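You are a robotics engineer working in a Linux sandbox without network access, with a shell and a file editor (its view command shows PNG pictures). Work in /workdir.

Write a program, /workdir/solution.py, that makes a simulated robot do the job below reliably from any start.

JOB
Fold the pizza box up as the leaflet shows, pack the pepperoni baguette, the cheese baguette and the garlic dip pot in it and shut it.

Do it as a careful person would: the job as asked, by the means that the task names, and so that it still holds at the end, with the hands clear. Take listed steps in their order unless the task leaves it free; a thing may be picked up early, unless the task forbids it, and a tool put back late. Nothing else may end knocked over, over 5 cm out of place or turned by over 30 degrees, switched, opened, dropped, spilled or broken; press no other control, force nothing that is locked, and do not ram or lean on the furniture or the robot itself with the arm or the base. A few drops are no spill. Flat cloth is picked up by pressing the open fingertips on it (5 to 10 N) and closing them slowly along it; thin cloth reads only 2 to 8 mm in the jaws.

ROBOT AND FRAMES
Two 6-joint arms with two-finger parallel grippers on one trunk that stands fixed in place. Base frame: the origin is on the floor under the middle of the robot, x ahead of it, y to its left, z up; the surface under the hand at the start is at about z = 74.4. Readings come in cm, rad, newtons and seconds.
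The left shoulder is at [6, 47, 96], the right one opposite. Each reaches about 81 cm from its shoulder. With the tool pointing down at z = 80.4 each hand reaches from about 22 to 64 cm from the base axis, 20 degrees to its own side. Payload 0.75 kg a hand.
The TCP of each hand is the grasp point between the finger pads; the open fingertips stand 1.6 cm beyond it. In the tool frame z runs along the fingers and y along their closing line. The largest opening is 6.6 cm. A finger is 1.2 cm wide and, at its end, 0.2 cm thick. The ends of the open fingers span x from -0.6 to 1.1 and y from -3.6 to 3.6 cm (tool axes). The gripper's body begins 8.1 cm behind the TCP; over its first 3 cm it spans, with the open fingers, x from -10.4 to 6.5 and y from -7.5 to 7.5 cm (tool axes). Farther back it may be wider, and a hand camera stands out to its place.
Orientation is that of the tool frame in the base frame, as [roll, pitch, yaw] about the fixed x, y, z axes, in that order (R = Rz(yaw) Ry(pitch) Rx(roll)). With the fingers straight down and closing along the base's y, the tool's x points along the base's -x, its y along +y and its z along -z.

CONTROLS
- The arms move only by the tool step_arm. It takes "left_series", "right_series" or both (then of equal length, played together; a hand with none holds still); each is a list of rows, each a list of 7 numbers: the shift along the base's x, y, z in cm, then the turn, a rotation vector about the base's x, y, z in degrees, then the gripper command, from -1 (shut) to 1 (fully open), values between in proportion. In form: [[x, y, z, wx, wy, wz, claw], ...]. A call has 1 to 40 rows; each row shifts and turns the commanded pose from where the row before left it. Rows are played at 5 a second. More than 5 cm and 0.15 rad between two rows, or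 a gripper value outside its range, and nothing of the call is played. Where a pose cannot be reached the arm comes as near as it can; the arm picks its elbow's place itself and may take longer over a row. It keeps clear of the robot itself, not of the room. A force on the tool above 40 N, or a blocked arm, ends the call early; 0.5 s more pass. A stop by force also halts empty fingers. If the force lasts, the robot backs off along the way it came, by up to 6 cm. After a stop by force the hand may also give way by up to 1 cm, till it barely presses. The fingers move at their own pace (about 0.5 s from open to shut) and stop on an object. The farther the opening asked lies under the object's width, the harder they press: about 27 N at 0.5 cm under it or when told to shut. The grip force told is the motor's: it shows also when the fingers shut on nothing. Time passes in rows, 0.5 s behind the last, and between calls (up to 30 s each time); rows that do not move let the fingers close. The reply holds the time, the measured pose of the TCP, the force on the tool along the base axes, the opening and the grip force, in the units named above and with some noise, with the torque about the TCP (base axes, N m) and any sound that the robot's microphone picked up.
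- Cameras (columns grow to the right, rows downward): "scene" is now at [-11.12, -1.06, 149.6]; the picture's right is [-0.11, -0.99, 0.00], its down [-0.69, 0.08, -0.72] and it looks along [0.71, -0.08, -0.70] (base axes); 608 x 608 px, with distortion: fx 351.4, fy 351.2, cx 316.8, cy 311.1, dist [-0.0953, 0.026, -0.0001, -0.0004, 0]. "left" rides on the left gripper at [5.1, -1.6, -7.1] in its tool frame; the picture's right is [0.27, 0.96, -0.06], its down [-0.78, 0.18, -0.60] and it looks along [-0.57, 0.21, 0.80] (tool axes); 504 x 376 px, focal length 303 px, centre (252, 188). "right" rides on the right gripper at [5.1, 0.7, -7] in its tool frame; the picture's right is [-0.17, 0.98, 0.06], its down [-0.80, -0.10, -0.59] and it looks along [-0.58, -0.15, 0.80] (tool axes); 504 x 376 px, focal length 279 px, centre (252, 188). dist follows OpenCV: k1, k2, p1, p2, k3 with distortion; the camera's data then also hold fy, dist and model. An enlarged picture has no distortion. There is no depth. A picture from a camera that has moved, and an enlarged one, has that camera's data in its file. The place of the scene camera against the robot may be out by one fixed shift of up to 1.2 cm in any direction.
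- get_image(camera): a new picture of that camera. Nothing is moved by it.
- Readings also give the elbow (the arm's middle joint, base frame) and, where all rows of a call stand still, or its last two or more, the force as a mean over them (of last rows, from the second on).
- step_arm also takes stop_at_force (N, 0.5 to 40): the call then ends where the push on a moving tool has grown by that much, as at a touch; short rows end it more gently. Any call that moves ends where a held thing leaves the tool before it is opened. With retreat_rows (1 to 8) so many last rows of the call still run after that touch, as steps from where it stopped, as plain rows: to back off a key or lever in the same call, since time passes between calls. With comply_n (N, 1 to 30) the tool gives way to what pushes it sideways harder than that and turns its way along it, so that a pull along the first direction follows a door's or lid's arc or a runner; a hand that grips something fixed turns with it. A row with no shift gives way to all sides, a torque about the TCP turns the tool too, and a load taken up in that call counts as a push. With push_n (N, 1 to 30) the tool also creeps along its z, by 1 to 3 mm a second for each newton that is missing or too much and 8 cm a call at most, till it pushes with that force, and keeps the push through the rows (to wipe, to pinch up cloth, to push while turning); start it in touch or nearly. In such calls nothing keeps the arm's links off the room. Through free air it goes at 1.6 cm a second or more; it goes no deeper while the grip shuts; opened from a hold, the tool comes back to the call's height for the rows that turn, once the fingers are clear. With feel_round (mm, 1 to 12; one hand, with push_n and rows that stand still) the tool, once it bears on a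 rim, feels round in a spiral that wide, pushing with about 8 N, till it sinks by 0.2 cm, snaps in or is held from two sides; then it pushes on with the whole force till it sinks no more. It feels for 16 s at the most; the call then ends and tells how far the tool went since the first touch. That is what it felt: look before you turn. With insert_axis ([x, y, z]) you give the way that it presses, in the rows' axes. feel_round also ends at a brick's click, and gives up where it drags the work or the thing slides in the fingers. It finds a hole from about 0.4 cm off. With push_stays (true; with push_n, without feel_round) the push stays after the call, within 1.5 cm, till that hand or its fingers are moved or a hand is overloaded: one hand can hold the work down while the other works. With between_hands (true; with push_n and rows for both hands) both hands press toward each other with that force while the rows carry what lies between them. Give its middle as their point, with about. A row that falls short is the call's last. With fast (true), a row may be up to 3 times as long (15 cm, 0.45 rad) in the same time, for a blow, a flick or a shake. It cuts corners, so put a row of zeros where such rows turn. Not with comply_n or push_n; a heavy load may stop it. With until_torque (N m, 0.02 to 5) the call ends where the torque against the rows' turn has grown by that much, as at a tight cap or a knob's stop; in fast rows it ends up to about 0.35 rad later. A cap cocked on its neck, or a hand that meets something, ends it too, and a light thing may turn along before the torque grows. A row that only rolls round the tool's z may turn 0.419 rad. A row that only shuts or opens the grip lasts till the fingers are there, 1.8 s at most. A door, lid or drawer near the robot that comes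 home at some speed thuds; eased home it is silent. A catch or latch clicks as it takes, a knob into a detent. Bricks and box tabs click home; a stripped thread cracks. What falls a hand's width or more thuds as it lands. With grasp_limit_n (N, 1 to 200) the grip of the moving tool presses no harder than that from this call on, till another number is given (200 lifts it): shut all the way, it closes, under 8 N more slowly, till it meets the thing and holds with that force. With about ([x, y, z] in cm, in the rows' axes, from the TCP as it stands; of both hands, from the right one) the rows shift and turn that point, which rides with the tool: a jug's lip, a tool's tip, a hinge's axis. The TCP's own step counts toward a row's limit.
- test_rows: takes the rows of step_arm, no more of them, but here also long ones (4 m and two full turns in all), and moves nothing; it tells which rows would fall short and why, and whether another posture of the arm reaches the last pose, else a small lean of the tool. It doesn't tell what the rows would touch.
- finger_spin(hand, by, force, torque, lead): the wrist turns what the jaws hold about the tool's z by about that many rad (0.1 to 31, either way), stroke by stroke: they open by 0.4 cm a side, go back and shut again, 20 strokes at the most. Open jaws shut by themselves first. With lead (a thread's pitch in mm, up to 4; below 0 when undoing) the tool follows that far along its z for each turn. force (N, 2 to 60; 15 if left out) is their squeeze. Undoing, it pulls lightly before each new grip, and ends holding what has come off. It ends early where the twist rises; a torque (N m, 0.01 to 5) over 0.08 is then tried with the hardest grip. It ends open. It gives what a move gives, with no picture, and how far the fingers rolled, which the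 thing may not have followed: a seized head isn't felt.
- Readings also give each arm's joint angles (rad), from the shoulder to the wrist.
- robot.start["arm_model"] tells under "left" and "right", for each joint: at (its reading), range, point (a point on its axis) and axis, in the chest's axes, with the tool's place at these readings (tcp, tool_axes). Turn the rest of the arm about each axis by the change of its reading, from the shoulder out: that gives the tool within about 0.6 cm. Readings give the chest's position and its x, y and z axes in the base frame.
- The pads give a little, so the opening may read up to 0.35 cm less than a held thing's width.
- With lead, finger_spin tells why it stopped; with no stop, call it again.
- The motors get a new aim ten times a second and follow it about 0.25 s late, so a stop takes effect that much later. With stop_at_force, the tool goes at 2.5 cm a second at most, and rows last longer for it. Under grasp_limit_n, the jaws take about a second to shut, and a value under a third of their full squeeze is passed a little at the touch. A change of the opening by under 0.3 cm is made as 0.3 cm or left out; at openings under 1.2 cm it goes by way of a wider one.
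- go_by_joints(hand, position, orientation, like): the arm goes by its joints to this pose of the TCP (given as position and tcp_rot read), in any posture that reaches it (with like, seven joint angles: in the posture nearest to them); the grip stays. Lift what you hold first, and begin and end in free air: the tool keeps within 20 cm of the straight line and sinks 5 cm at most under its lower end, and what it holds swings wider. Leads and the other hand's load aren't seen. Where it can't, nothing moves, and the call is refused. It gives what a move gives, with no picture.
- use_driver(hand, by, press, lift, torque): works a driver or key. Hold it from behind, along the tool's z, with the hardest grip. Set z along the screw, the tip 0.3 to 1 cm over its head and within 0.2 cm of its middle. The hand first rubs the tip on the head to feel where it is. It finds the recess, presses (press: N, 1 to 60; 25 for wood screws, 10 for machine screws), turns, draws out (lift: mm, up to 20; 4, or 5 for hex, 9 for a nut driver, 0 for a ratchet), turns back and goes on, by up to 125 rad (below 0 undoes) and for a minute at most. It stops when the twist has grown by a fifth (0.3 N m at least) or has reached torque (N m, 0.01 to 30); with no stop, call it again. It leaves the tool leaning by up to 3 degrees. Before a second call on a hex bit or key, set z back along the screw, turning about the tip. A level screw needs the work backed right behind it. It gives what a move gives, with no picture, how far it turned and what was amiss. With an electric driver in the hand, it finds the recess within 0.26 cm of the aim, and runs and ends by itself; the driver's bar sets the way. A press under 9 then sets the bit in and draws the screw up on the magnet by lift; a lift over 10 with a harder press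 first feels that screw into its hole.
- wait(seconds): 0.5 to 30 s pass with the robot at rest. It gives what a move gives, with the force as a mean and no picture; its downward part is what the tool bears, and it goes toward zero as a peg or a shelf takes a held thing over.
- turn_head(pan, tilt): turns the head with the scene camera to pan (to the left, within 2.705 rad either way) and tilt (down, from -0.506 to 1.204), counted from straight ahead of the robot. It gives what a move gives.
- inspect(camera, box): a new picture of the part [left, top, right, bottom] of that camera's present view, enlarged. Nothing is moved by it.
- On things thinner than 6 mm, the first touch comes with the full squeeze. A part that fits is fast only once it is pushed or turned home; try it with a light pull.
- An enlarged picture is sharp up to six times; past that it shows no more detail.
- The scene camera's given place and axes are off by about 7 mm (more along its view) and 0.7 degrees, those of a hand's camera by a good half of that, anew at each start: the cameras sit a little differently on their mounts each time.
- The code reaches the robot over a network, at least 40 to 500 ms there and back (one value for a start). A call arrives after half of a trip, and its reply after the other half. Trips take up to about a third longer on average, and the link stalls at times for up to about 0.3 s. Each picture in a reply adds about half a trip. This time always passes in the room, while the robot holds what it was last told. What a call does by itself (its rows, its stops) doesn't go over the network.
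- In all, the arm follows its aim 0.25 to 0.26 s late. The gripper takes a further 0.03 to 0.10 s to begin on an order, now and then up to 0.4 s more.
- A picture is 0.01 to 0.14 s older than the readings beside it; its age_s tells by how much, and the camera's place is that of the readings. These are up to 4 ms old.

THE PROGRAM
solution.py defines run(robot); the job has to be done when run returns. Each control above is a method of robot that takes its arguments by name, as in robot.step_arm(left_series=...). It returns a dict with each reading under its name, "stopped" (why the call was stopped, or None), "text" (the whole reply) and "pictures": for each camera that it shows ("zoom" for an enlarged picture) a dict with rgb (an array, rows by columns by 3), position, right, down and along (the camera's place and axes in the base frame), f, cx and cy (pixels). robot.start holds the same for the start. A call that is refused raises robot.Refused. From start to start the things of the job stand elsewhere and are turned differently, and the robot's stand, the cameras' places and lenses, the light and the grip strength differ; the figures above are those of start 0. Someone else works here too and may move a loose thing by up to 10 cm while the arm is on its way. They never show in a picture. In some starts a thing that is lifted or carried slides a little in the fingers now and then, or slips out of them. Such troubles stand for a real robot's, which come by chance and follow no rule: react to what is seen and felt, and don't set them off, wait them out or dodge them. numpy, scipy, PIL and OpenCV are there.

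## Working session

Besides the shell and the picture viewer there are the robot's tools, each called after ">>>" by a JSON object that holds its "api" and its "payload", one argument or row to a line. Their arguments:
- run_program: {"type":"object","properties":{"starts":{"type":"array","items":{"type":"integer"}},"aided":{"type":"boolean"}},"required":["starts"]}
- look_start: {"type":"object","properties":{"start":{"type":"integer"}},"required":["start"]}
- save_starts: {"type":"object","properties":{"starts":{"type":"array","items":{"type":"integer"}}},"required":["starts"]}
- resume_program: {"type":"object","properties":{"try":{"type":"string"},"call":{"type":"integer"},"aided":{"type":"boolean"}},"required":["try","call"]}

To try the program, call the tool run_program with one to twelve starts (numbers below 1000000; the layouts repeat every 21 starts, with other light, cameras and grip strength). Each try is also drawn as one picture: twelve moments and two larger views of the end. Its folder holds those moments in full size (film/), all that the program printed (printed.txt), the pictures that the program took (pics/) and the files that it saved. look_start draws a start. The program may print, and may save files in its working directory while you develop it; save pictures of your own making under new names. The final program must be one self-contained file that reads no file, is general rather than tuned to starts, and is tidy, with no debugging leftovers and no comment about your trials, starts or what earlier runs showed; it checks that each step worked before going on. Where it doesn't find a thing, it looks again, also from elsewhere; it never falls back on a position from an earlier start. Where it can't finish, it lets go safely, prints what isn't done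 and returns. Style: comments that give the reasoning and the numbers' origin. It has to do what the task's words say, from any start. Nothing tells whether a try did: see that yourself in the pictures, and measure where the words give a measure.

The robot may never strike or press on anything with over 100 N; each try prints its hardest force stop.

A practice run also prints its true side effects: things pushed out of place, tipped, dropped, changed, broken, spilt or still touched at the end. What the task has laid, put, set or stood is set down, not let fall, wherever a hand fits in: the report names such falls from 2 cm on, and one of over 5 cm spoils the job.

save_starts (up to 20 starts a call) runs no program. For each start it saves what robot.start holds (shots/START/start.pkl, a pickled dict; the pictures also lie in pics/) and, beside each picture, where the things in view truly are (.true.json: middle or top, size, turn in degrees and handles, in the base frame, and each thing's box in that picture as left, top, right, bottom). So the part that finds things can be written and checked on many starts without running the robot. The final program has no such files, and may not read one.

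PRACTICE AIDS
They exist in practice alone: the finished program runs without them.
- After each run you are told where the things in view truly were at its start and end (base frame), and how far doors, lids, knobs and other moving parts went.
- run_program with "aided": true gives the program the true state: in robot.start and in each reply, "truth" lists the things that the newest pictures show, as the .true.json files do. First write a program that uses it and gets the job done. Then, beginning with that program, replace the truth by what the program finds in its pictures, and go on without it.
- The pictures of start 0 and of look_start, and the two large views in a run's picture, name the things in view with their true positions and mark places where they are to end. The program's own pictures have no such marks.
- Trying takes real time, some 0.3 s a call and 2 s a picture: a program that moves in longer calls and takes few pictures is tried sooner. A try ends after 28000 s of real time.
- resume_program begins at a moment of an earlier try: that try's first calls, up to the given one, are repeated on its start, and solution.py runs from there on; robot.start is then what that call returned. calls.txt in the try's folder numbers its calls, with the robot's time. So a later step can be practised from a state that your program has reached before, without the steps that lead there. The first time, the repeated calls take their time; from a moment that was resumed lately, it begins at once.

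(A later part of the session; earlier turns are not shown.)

```bash
cd /workdir && cat src/e_fold.py
```

```text
# ------------------------------------------------------------------- folding
#
# A crease springs back to half the angle that it was bent to, or to 0.6 of it
# when it is held for some seconds. So every panel is bent well past upright.
# No fingertip gets under card that lies flat. So each crease is broken first:
# one hand presses the panel on the table while the other tips the rest of the
# box up. The panel then hovers, and a finger can push it on from below.

HANDLE = "far front ear"
HOVERING = range(0, 40, 2)


def raise_ear(rig):
    """Bend the first edge up: an ear, whose short crease is the weakest."""
    arm = rig.front

    def way(tilt):
        return [Spot((12.1, y, z), jaws_y(lean, tilt=tilt), OPEN, -1) for y, z, lean in ((-16.6, 2, 6), (-16.6, 0.1, 6), (-15.5, 4, -36))]

    # The outer finger stands on the table, 0.35 cm off the ear's end.
    tilt, = rig.choose(arm, way, (0, -7, -14, -21))
    above, on, _ = way(tilt)
    rig.approach(arm, above)
    rig.go(arm, on, on._replace(push=-4 * Z), step=0.5, rows=2)
    rig.bear_down(arm, -14 * Z)
    # Level the hand till the inner finger takes the load: 14 N moved by 6.6 cm make 0.9 N m.
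    outer, moments = rig.spot(arm, -1), []
    for lean in np.arange(5.3, -3, -0.7):
        rig.go(arm, outer._replace(attitude=jaws_y(lean, tilt=tilt)), fresh=False)
        moments.append(arm.moment @ rig.box.basis[:, 0])
        if abs(moments[-1] - moments[0]) > 0.6:
            break
    # 8 N against the ear's end carry it along by friction, and are too few to buckle it.
    rig.play(Path(arm).to(width=0).to(rows=3), grasp_limit_n=8)
    inner = rig.spot(arm, 1)
    rig.go(arm, *(inner._replace(attitude=jaws_y(lean - angle, tilt=tilt)) for angle in range(3, 37, 3)), fresh=False)
    carried = arm.opening > 4.5
    rig.go(arm, *(inner._replace(attitude=jaws_y(lean - angle, tilt=tilt)) for angle in (31, 26, 21)), fresh=False)
    rig.play(Path(arm).to(width=OPEN), grasp_limit_n=200)
    rig.withdraw(arm, back=3, up=2)
    if not carried:
        raise Retry("the ear slid off the finger")


def tip_up(rig, lifter, presser, crease, outward, degrees, follow):
    """Tip the pinched box up about the crease of the pressed panel; the hand turns by a share of that."""
    held, pivot, axis = rig.spot(lifter), on_card(crease, outward), np.cross(Z, outward)

    def arc(first, last, count):
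        return [held._replace(point=pivot + turn(axis, angle) @ (held.point - pivot),
                              attitude=turn(axis, follow * angle) @ held.attitude)
                for angle in np.linspace(first, last, count + 1)[1:]]

    if rig.go(lifter, *arc(0, degrees, 13)):
        rig.wait(4)
    reached = min(range(degrees + 1), key=lambda angle: rig.miss(lifter, *arc(0, angle, 1)))
    # The presser leaves half way down, or it would flatten the new crease again.
    rig.go(lifter, *arc(reached, reached / 2, 5))
    rig.withdraw(presser, up=9)
    rig.go(lifter, *arc(reached / 2, 0.5, 6))
    rig.withdraw(lifter, width=4, back=6, up=2)


def pinch_side(rig, arm, s, y, leans, z=2.0, flips=(1, -1)):
    """Take a standing side wall between the fingers."""
    own, fold = 1 if arm is rig.front else -1, rig.fold(f"{WHICH[s]} side")

    def way(lean):
        return [Spot(on_card((s * SIDE_X, y), s * X, (fold, r)), jaws_x(own * lean), 3.5) for r in (WALL + 1, z)]

    above, on = way(*rig.choose(arm, way, leans, flips=flips))
    rig.approach(arm, above)
    rig.pinch(arm, on)


def crease_near_side(rig):
    """Break the near side's crease, lifting the blank by the ear that has been bent up."""
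    arm = rig.front
    rig.hold(rig.rear, -11.2, 3, (25, 32, 40), width=0)

    def way():
        under = [Spot((12.2, y, z), jaws_y(45), 5, -1) for y, z in ((-17.3, 1.2), (-16.8, 0.55), (-15.4, 0.55), (-14.3, 1.2))]
        return under + [Spot(on_card((12.2, -EAR_Y), -Y, (fold, r)), jaws_y(90 - fold), 1.5) for fold, r in ((48, 3), (50, 1.5))]

    first, *under, astride, root = way(*rig.choose(arm, way))
    rig.approach(arm, first)
    for spot in under:
        rig.settle(arm, spot)
    rig.go(arm, astride, rows=5)
    rig.pinch(arm, root)
    tip_up(rig, arm, rig.rear, (-SIDE_X, 0), -X, 50, follow=0.8)


def flatten_ear(rig):
    """A bent ear would prop its side on the front wall."""
    rig.hold(rig.front, 12.2, -14.5, (25, 32, 40), width=0, push=-6 * Z)
    rig.wait(15)


def crease_far_side(rig):
    """Break the far side's crease, lifting the box by the near side."""
    rig.hold(rig.front, 11.7, -6, (20, 28, 36, 44), width=0)
    pinch_side(rig, rig.rear, NEAR, 7, (40, 34, 46))
    tip_up(rig, rig.rear, rig.front, (SIDE_X, 0), X, 50, follow=0.6)


def push_over(rig, arm, crease, length, last, leans, seconds):
    """Push a hovering side or wing up and over with the inside of one finger, and hold it there."""
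    s, own, r = np.sign(crease[0]), 1 if arm is rig.front else -1, length - 0.9

    def at(angle, radius, width, push=0.0, drop=0.0, lean=None):
        x, y, z = on_card(crease, s * X, (angle, radius))
        return Spot((x, y, max(z - drop, 0.65)), jaws_x(own * (lean or chosen)), width, s, -push * s * X)

    chosen, = rig.choose(arm, lambda lean: [at(7, length + 1, OPEN, lean=lean), at(last, r, 3, lean=lean)], leans)
    rig.approach(arm, at(13, length + 1, OPEN))
    rig.settle(arm, at(0, length - 0.1, OPEN))
    # The edge rides up the pad, 1 cm above the fingertip, till the fingertip meets the face.
    rig.go(arm, *(at(angle, length, OPEN, push=5, drop=1.05) for angle in range(13, 57, 7)), at(90, r - 0.3, 4, push=6), step=0.5)
    for _ in range(7):
        arm.carry_on()
        x, _, z = rig.spot(arm, s).point - on_card(crease, s * X)
        angle = np.degrees(np.arctan2(z, s * x))
        aim = min(angle + 20, last)
        if angle > last - 5 or not rig.go(arm, at(aim, r, 3, push=7 * np.sin(np.radians(aim))), rows=3):
            break
    rig.wait(seconds)
    arm.relax()
    rig.go(arm, *(at(angle, r, 4) for angle in (115, 90, 70)), step=1, fresh=False)
    rig.withdraw(arm, up=6)


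def fold_side(rig, s):
    """At 140 degrees the side's ears meet the end walls."""
    rig.hold(rig.rear, 0, 4, (40, 45), width=5)
    push_over(rig, rig.front, (s * SIDE_X, -5.5), WALL, 138, (20, 28, 36, 44), seconds=30)


def break_and_fold(rig, name, least, crease, fold):
    """Bring a flat side or wing to rest at `least` degrees or more."""
    for _ in range(3):
        # From the camera a far panel has much the same outline at 15 degrees as at 70; only the last
        # move tells which it is. So where pushing has come to nothing twice, the crease is broken anew.
        rig.expect({name: 0})
        rig.until(name, 6, crease, {name: HOVERING})
        with suppress(Failed):
            return rig.until(name, least, fold, {name: range(44, 112, 2)}, tries=2)
    raise Failed(f"the {name} does not stay up")


def hover_near_side(rig):
    """Break the near side's crease; and once more whenever pushing has left it as low as it was."""
    if rig.fold("near side") < 28:
        rig.expect({"near side": 0})
        # At 8 degrees the ear's end is 0.8 cm off the table, which lets a fingertip in.
        rig.until("near side", 12, crease_near_side, {"near side": HOVERING}, {HANDLE: HOVERING},
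                  before=lambda rig: rig.until(HANDLE, 8, raise_ear, {HANDLE: HOVERING}, tries=8))


def fold_sides(rig):
    rig.until("near side", 74, partial(fold_side, s=NEAR), {"near side": range(12, 100, 2)}, tries=5, before=hover_near_side)
    if rig.fold(HANDLE) > 10:
        rig.perform(flatten_ear, {HANDLE: HOVERING})
    break_and_fold(rig, "far side", 74, crease_far_side, partial(fold_side, s=FAR))


def fold_ear(rig, s, end, name):
    """Sweep an ear round into the box, and squeeze it flat against its side; it springs back to square."""
    arm, holder = (rig.front, rig.rear)[::-end]
    rig.hold(holder, 0, -3.5 * end, (35, 40, 45))

    def spots(places, finger, lean, yaw, tilt):
        """Places are counted from the ear's crease: inward, along the side, up; then comes the opening."""
        attitude = jaws_x(-end * lean, s * end * yaw, -s * tilt)
        return [Spot((s * (SIDE_X - u), end * (EAR_Y - v), z), attitude, width, s * finger) for u, v, z, width in places]

    if rig.fold(name) < 45:
        # The outer finger breaks the crease low down, where its push does not tip the side over.
        way = partial(spots, [(u, v, z, 5) for u, v, z in (
            (-2.6, -4.6, 6), (-2.2, -4.6, 1.1), (0.5, -4.6, 1.1), (2.6, -3.6, 1.1), (3.9, -1.8, 1.1),
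            (4.2, 0.3, 1.1), (3.8, 1.5, 1.1), (3.6, -3, 1.5), (3.6, -3, 7))], 1)
        above, beside, *sweep, back, up = way(*rig.choose(arm, way, (20, 30, 40), (0, 10, 20, 30), (0,)))
        rig.approach(arm, above)
        rig.settle(arm, beside, 0.5)
        rig.go(arm, *sweep[:2], step=0.7)
        rig.go(arm, *sweep[2:], step=0.7)
        arm.relax()
        rig.go(arm, back, up, step=1.5, fresh=False)
    # The inner finger takes over. The squeeze comes 0.5 cm inward, so that the side is not pulled open.
    way = partial(spots, [(1.8, -4.6, 7, 6), (1.8, -4.6, 2.4, 6), (3.2, -2, 2.4, 6), (3.4, 0.5, 2.4, 6),
                          (2.8, 2.5, 2.4, 5.6), (1.7, 3.6, 2.4, 3), (0.5, 3.8, 2.4, 0)], -1)
    above, beside, *sweep = way(*rig.choose(arm, way, (20, 30, 40, 45), (0, 10, 20), (0, 5, 10)))
    rig.approach(arm, above, height=7)
    rig.settle(arm, beside, 0.5)
    rig.go(arm, *sweep[:2])
    rig.go(arm, *sweep[2:], rows=3)
    rig.withdraw(arm, width=2.5, up=6)


def stand_side_up(rig, s):
    """Bring a side that has sagged back to upright."""
    rig.hold(rig.rear, 0, 4, (40, 45))
    pinch_side(rig, rig.front, s, -4, (25, 33, 41), z=3)
    rig.go(rig.front, rig.spot(rig.front)._replace(point=on_card((s * SIDE_X, -4), s * X, (102, 3))), rows=4)


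def fold_ears(rig):
    for (end, which), s in product(((-1, "front"), (1, "back")), (NEAR, FAR)):
        ear, side = f"{WHICH[s]} {which} ear", f"{WHICH[s]} side"
        rig.until(ear, 76, partial(fold_ear, s=s, end=end, name=ear), {ear: range(0, 116, 4), side: range(66, 98, 4)})
    for s, which in WHICH.items():
        if rig.fold(f"{which} side") < 82:
            rig.perform(partial(stand_side_up, s=s), {f"{which} side": range(66, 98, 2)})


def on_front(wall, strip, inner, r, off=0.0):
    """The point r along the inner wall, at these folds of the front wall, its top strip and the inner wall."""
    return on_card((0, -WALL_Y), -Y, (wall, WALL), (strip, STRIP), (inner, r), off=off)


def crease_front_wall(rig):
    rig.hold(rig.front, 0, -12.4, (30, 38), width=0)
    pinch_side(rig, rig.rear, NEAR, 1, (38, 32), z=3)
    tip_up(rig, rig.rear, rig.front, (0, -WALL_Y), -Y, 35, follow=0.5)


def crease_top_strip(rig):
    """Pinch the hovering front across its two upper creases and twist, which breaks the lower of them.

    Pushing alone would only bend the front wall over the ears.
    """
    arm = rig.front
    rig.hold(rig.rear, 0, 3, (45,), push=(0, -3, -16))

    def astride(wall, strip, r=-STRIP - 0.45, width=1.3):
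        return Spot(on_front(wall, strip, 0, r), jaws_y(90 - wall - strip), width)

    if rig.fold("front wall") < 35:
        first, under = (Spot((0, y, z), jaws_y(35), 6, -1) for y, z in ((-22.3, 1.5), (-20, 0.8)))
        lift = [Spot(on_front(wall, 0, 0, r), jaws_y(40), 4, -1) for wall, r in ((15, 3.7), (30, 3.3), (40, 3))]
    else:
        # A front that has been up and has sprung back is taken from above.
        bend = rig.fold("top strip") + rig.fold("inner wall")
        first, under, *lift = (astride(rig.fold("front wall"), bend, r, 4) for r in (7, 2))
    twist = [astride(*folds)._replace(push=-2 * Z, shut=True) for folds in ((42, 30), (38, 60), (25, 100))]
    rig.choose(arm, lambda: [first, astride(42, 0), twist[-1]])
    rig.approach(arm, first)
    rig.settle(arm, under, 0.4)
    rig.go(arm, *lift, astride(42, 0, 2), step=0.6)
    rig.pinch(arm, astride(42, 0))
    for spot in twist:
        rig.go(arm, spot, step=0.4)
    rig.wait(30)
    rig.go(arm, astride(22, 58)._replace(shut=True), step=0.7)
    rig.withdraw(arm, width=3, back=7, up=0)


def roll_front_over(rig):
    """One finger stands the front wall up; the other rolls the inner wall over the ears, till its tabs click."""
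    arm, clicks = rig.front, rig.clicks
    rig.hold(rig.rear, 0, 3, (45,), push=(0, -3, -16))

    def backing(wall, push=0.0):
        return Spot(on_front(wall, 0, 0, -1.5, off=0.2), jaws_y(50), OPEN, -1, push * rising(-Y, wall + 90))

    def spanning(strip, inner):
        point, (_, y, z) = on_front(89, strip, inner, 3.7, off=0.2), backing(89).point
        return between((0, y - 0.05, min(z, point[2])), point, push=(0, 2.5 * (5 < inner < 40), -2))

    first, wall = Spot((0, -22, 6), jaws_y(50), OPEN, -1), rig.fold("front wall")
    rig.choose(arm, lambda: [first, backing(15), spanning(90, 72)])
    rig.approach(arm, first)
    rig.go(arm, first._replace(point=(0, -16, 1.3)))
    rig.settle(arm, backing(wall - 5), 0.4)
    rig.go(arm, *(backing(angle, push=5) for angle in np.linspace(wall, 80, 8)), step=0.6)
    rig.settle(arm, backing(89)._replace(width=4.9), 0.2)
    for folds in ((68, 0), (85, 3), (92, 15), (92, 30), (92, 45), (92, 60), (90, 72)):
        # The ears prop the inner wall for a while; when they give, the robot may take that for a lost grip and stop.
        spot = spanning(*folds)
        for _ in range(3):
            beyond = folds[1] > 20 and arm.pose()[0][2] < rig.pose(spot, arm.flip)[0][2]
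            if beyond or rig.go(arm, spot, step=0.3, rows=4) and rig.miss(arm, spot) < 1:
                break
    # The tabs scrape on the base. Rocking the shut hand lifts them on to their slots, and presses them in.
    for z, lean, push in 4 * ((1.3, 5, 0), (1.2, 10, 0), (1.05, 0, 6), (1.0, -6, 9)):
        rig.go(arm, Spot((0, -10.35, z), jaws_y(lean), 0, push=-push * Z), rows=4)
        # Jaws that stay open are propped by an inner wall that has stayed up; more rocking would unfold it.
        if rig.clicks >= clicks + 2 or arm.opening > 3.3:
            break
    rig.withdraw(arm, width=max(arm.opening + 2, 3), up=8)


def bend_top_strip(rig):
    rig.until("top strip", 40, crease_top_strip, {"front wall": range(0, 64, 4), "top strip": range(0, 88, 8)})


def fold_front(rig):
    rig.until("front wall", 7, crease_front_wall, {"front wall": range(0, 30)})
    # Unless the tabs hold it, the front wall springs back to about 50 degrees and the inner wall to 20.
    rig.until("front wall", 80, roll_front_over,
              {"front wall": (*range(18, 72, 4), 90), "top strip": range(0, 88, 8), "inner wall": (20, 98)}, before=bend_top_strip)
    rig.expect({"top strip": 82, "inner wall": 97, "near side": 89, "far side": 89})


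def on_lid(wall, lid, r, off=0.0):
    """The point r along the lid, at these folds of the back wall and the lid."""
    return on_card((0, WALL_Y), Y, (wall, WALL), (lid, r), off=off)


def pinch_front_wall(rig):
    def way(tilt):
        return [Spot((0, -10.3, z), jaws_y(tilt=tilt), 3.5) for z in (6.5, 2.5)]

    above, on = way(*rig.choose(rig.front, way, (0, -10, -20)))
    rig.approach(rig.front, above)
    rig.pinch(rig.front, on, thickness=3 * CARD)


def crease_back_wall(rig):
    rig.hold(rig.rear, 0, 13, (40, 45), width=0)
    pinch_front_wall(rig)
    tip_up(rig, rig.front, rig.rear, (0, WALL_Y), Y, 44, follow=0.9)


def hover_lid(rig):
    """At 4.5 degrees the lid's end is 2 cm off the table, which lets the fingertips in."""
    rig.until("back wall", 4.5, crease_back_wall)


def crease_wing(rig, s):
    rig.hold(rig.rear, s * (WING_X + 1.6), 27, (20, 28, 36, 10), width=0)
    pinch_side(rig, rig.front, -s, -2, (30, 37, 44), z=2.4)
    tip_up(rig, rig.front, rig.rear, (s * SIDE_X, 0), s * X, 52, follow=0.6)


def fold_wing(rig, s):
    """This leaves the wing leaning in by a few degrees, so that it finds its way inside the side wall."""
    rig.hold(rig.front, 0, 24, (45,), width=3, push=-17 * Z)
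    push_over(rig, rig.rear, (s * WING_X, 30), WING, 155, (36, 30), seconds=5)


def fold_flap(rig):
    """Fold the flap so that it rests at about 70 degrees: its spring against the front wall keeps the box shut."""
    arm, flat = rig.rear, rig.fold("flap") < 20
    hold_lid = partial(rig.hold, rig.front, 0, 25, (45,), width=3, push=(0, 3, -16))

    def pushing(angle, lean, push=5):
        """The soft arm may run 1 cm ahead of its aim, so the finger keeps 1.4 cm from the flap's edge."""
        return Spot(on_card((0, FLAP_Y), Y, (angle, 2.6)), jaws_y(-lean), 3, 1, push * rising(Y, angle + 90))

    first, under = (Spot((0, FLAP_Y + y, z), jaws_y(-50), 6, 1) for y, z in ((6, 1.5), (2.6, 0.65)))
    rig.choose(arm, lambda: [first, pushing(120, 25)])
    # A flat flap is off the table only as long as the lid hovers.
    if not flat:
        hold_lid()
    rig.approach(arm, first)
    rig.settle(arm, under)
    if flat:
        hold_lid()
    rig.go(arm, pushing(22, 45), pushing(43, 35), pushing(65, 25), pushing(85, 30), step=0.4)
    for angle in (105, 120, 120):
        rig.go(arm, pushing(angle, 25), rows=3)
    rig.wait(5)
    arm.relax()
    rig.go(arm, *(pushing(angle, 25, 0) for angle in (100, 80, 50)), fresh=False)
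    rig.withdraw(arm, back=3, up=4)


def fold_lid_edges(rig):
    for s in (FAR, NEAR):
        break_and_fold(rig, f"{WHICH[s]} wing", 88, partial(crease_wing, s=s), partial(fold_wing, s=s))
    rig.until("flap", 58, fold_flap, {"flap": range(0, 84, 4)}, before=hover_lid)
    # Once it is packed, the box can be neither dragged nor tipped.
    for _ in range(2):
        rig.make_room_for(close_lid)
        hover_lid(rig)
```

```bash
cd /workdir && cat src/f_pack.py
```

```text
# ------------------------------------------------------------------- packing

def look_for_food(rig, name):
    """Find a thing with the scene camera. Of the two baguettes, the redder has the pepperoni."""
    for reach in (None, 45, 24):
        if reach:
            # A parked hand may be hiding it.
            for arm, s in zip(rig.arms, (1, -1)):
                rig.travel(arm, np.array([reach, s * 68, 108]), DOWN, None, 0)
        thirds = [rig.enlarged(np.array(list(product((18, 82), (y, y + 50), rig.box.origin[2:])))) for y in (-75, -30, 15)]
        found = [food for food in sorted(find_food(thirds, rig.box, name), key=lambda food: food.centre[0])
                 if rig.table.at(rig.box.place((*food.centre, 0)))[1] > -2]
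        if name == POT and found:
            return max(found, key=lambda food: food.colour)
        if len(found) >= 2:
            return (max if name == PEPPERONI else min)(found[:2], key=lambda food: food.colour)
    raise Failed(f"the {name} is not to be seen")


def seen_by_hand(rig, arm, name, food, within):
    """The thing as the hand's camera sees it, if it lies within so many cm, sideways, of where it was."""
    picture = hand_view(rig.picture(arm.name), arm.name, arm.q, arm.errors)
    for seen in find_food([picture], rig.box, name):
        across, along = (seen.centre - food.centre) @ turn(Z, food.yaw)[:2, :2]
        turned = (seen.yaw - food.yaw + 90) % 180 - 90
        # One end of a baguette may be out of the picture.
        if abs(across) < within and (abs(along) < within if name == POT else abs(along) < 3 and abs(turned) < 15):
            return seen._replace(yaw=food.yaw + turned)
    return None


def holds_food(rig, arm):
    """Tell whether the jaws come to rest on something. A gentle grip may take seconds to get going, and shuts slowly."""
    for _ in range(10):
        opening = arm.opening
        rig.wait(1)
        if opening < OPEN - 0.5 and abs(arm.opening - opening) < 0.05:
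            return opening > 2.5
    return False


def put_in(rig, name, food, place, turned):
    """Pick a thing up and set it down at its place in the box."""
    arm = rig.front if food.centre[1] < place[1] else rig.rear
    own, walls = 1 if arm is rig.front else -1, rig.box.rim()[0]
    # The fingertips go to 0.45 cm over the thing's foot; the tray's floor is 0.4 cm high.
    height = 0.75 if name == POT else 0.85

    # The thing's foot passes 1.5 cm over the walls, and over the lid's edges if it comes from that end.
    rim = rig.box.local(walls)
    level = rim[rim[:, 1] < max(food.centre[1], 0) + 15, 2].max() + height + 1.6

    def holding(x, y, yaw, z, lean):
        return Spot(np.array([x, y, z]), jaws_x(own * lean, yaw), food.width, shut=True)

    def way(lean, grip_yaw, put_yaw, put_upright):
        """From the grip to the place. On the way the hand turns only about the upright, so the thing stays level."""
        first, last = (*food.centre, food.yaw * (name != POT) + grip_yaw), (*place, turned - own * put_yaw)
        return [holding(*first, height, lean), *(holding(*at, level, lean) for at in np.linspace(first, last, 7)),
                holding(*last, 1.1 if name == POT else 0.8, lean - put_upright)]

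    # The pot may be turned at will. A baguette that lands on one end first swivels level between the pads.
    freedom = ((0, 45, -45, 90, -90), (0, 15, 30), (0,)) if name == POT else ((0, -180, 180), (0,), (0, 6, 12))
    chosen = rig.choose(arm, way, (0, 10, 20, 30, 40), *freedom, walls=walls)
    # The hand's camera, from 26 cm, places the thing better, and tells if it has been moved meanwhile.
    tip, axes, *_ = rig.pose(way(*chosen)[0], arm.flip)
    offsets = [axes @ (CAMERA + 26 * GAZE) * share - 12 * Z * (1 - share) for share in (1, 0.75, 0.5)]
    lookout = tip - min(offsets, key=lambda offset: rig.strain(arm, tip - offset, axes))
    for _ in range(2):
        rig.travel(arm, lookout, axes, OPEN, 10)
        food = seen_by_hand(rig, arm, name, food, within=2.5)
        if not food:
            raise Retry(f"the {name} is no longer where it was seen")
        grip, lifted, *carry, put = way(*chosen)
        above, near, around = (grip._replace(point=grip.point + z * Z, width=OPEN, shut=False) for z in (3.5, 2.4, 0))
        rig.approach(arm, above, height=level + 1)
        # The open jaws have 0.8 cm to spare on each side.
        if seen_by_hand(rig, arm, name, food, within=0.7):
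            break
    rig.settle(arm, near, 0.15)
    rig.settle(arm, around, 0.15)
    # 4 N is well under the 7 that dent bread.
    rig.play(Path(arm).to(width=0).to(rows=5), grasp_limit_n=4)
    try:
        for spots, step in (([lifted], 1), (carry, 2.5)):
            if not (holds_food(rig, arm) and rig.go(arm, *spots, step=step)):
                raise Retry(f"the {name} did not come along")
        if not rig.box_is_there():
            rig.survey()
            rig.go(arm, carry[-1])
        # Had the thing slipped out, the fingers would shut and come down on top of it.
        for spot in (put._replace(point=put.point + 2 * Z), put):
            if not holds_food(rig, arm):
                raise Retry(f"the {name} has slipped out")
            rig.settle(arm, spot, 0.2)
    except (Retry, Failed):
        # What is still held in the air goes back to where it came from.
        if rig.spot(arm).point[2] > 2.5:
            for spot in (min(carry, key=partial(rig.miss, arm)), lifted, grip):
                if holds_food(rig, arm):
                    rig.go(arm, spot, step=1.5)
        raise
    finally:
        rig.withdraw(arm, width=min(arm.opening + 1.2, OPEN), up=8)


def pack(rig):
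    """The baguettes lie lengthwise, spread at one end to make room for the pot on the side that it comes from."""
    end = np.sign(look_for_food(rig, POT).centre[1])
    for name, place, turned in ((PEPPERONI, (4.3, -1.6 * end), -8 * end), (CHEESE, (-4.3, -1.6 * end), 8 * end),
                                (POT, (0, 5.9 * end), 0)):
        set_down = False
        for tries in range(7):
            food = look_for_food(rig, name)
            if set_down and np.linalg.norm(food.centre - place) < 2 and (name == POT or abs(food.yaw - turned) < 20):
                break
            if tries == 6:
                raise Failed(f"the {name} is not in its place")
            set_down = rig.attempt(partial(put_in, name=name, food=food, place=place, turned=turned))


# ------------------------------------------------------------------ shutting

def raise_lid(rig):
    """While the front hand holds the box by its near side, the rear one swings the lid up and over."""
    arm, held = rig.rear, rig.fold("back wall") + rig.fold("lid") < 115
    if held:
        # With its camera uppermost the holding hand stays clear of the near wing.
        pinch_side(rig, rig.front, NEAR, -3, (45,), z=2.9, flips=(1,))
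        rig.bear_down(rig.front, -8 * Z)

    def spots(*places):
        return [Spot(point, jaws_y(-lean), 0) for *point, lean in places]

    def follow(way, seconds):
        for spot in way:
            rig.go(arm, spot, step=1.2, rows=3)
            if rig.miss(arm, spot) > 2:
                raise Retry("something keeps the lid from going up")
        rig.wait(seconds)

    # Pushed at its end, the lid would fold at the weaker of its two creases, and its wings might come down
    # on the ears. So once its end is above the finger rail, at 47 degrees, the fingers slide in to 4 cm from
    # the back wall and stand that up first, near the holding hand.
    first, under, *swing = spots(
        (0, 38, 1.5, 47), (0, 35, 0.6, 47), (0, 34, 3, 57), (0, 32.5, 6, 66), (0, 30, 9.5, 74), (0, 27, 12, 78),
        (-1, 22, 12, 78), (-3, 17.6, 10.6, 74), (-5, 14.6, 8.1, 67), (-5, 12.4, 8.7, 65), (-5, 9.4, 8.8, 65))
    over = spots((*on_lid(90, 25, 9, off=0.3) - 3 * X, 68), (*on_lid(90, 30, 13, off=0.3), 72), (*on_lid(90, 40, 13, off=0.3), 65))
    last = spots((*on_lid(90, 52, 12.5, off=0.3), 58), (*on_lid(90, 65, 12, off=0.3), 50))
    rig.choose(arm, lambda: [first, under, *swing, *over, *last])
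    rig.approach(arm, first)
    rig.settle(arm, under)
    rig.expect({"back wall": 55, "lid": 25})
    follow(swing, 25)
    follow(over, 10)
    # Once the creases have eased, the packed box is heavy enough to stay without the holding hand.
    if held:
        rig.withdraw(rig.front, width=2.5, back=12, up=0)
    follow(last, 0.5)


def tuck_lid_in(rig):
    """The front hand straddles the lid's ridge, bends the flap in behind the front wall and presses the lid home."""
    arm, backer, rest = rig.front, rig.rear, rig.fold("flap")

    def astride(lid, flap):
        lower = on_card((0, WALL_Y), Y, (90, WALL), (lid, LID), (flap, 2.6), off=0.2)
        # The flap's crease pushes back with 1 N for 8 degrees.
        return between(lower, on_lid(90, lid, 17.8, off=0.25), push=max(flap - rest, 0) / 8 * Y)

    def backing(lean, yaw):
        return [Spot((0, y, 3.8), jaws_x(-lean, yaw), 5) for y in (14, 11.3)]

    first = astride(65, rest - 15)
    home = [between((0, y, 5.8), on_lid(90, lid, 17.5, off=0.25), push=-2 * Z)
            for lid, y in ((82, -9.7), (85, -10), (88, -10.3), (91, -10.4))]
    rig.choose(arm, lambda: [first, astride(74, 106), home[-1]])
    rig.approach(arm, first._replace(point=first.point + 3 * Z), height=16)
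    rig.settle(arm, astride(67, rest - 15), 0.4)
    # The rear hand moves down to keep the back wall upright.
    rig.withdraw(backer, back=5, up=1)
    beside, against = backing(*rig.choose(backer, backing, (45, 50), (0,)))
    rig.approach(backer, beside, height=12)
    rig.settle(backer, against, 0.15)
    for folds in ((72, rest), (73, 90), (74, 106), (77, 106), (79.5, 104)):
        rig.go(arm, astride(*folds), step=0.5, rows=3)
    for spot in home:
        if not rig.go(arm, spot, step=0.5, rows=3):
            raise Retry("something keeps the lid from going down")
    rig.wait(30)
    rig.expect({"back wall": 88, "lid": 91, "flap": 89})
    rig.withdraw(arm, up=9)
    rig.withdraw(backer, back=5, up=3)


def close_lid(rig):
    raise_lid(rig)
    tuck_lid_in(rig)


def shut(rig):
    for _ in range(3):
        rig.attempt(close_lid, {"back wall": range(0, 91, 8), "lid": range(3, 92, 8)})
        # A lid whose flap has not gone in springs open by 25 degrees or more.
        if rig.fold("back wall") + rig.fold("lid") > 172:
            return
    raise Failed("the lid does not stay shut")


def run(robot):
    steps = [("setting up", set_up), ("folding the sides up", fold_sides), ("turning the ears in", fold_ears),
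             ("rolling the front wall over", fold_front), ("folding the lid's wings and flap", fold_lid_edges),
             ("packing", pack), ("shutting the box", shut)]
    rig = Rig(robot)
    for number, (_, step) in enumerate(steps):
        try:
            step(rig)
        except (Failed, robot.Refused) as trouble:
            with suppress(robot.Refused):
                rig.park()
            print(f"Stopped: {trouble}. Not done: {', '.join(name for name, _ in steps[number:])}.")
            return
    print("The box is folded, packed and shut.")
```

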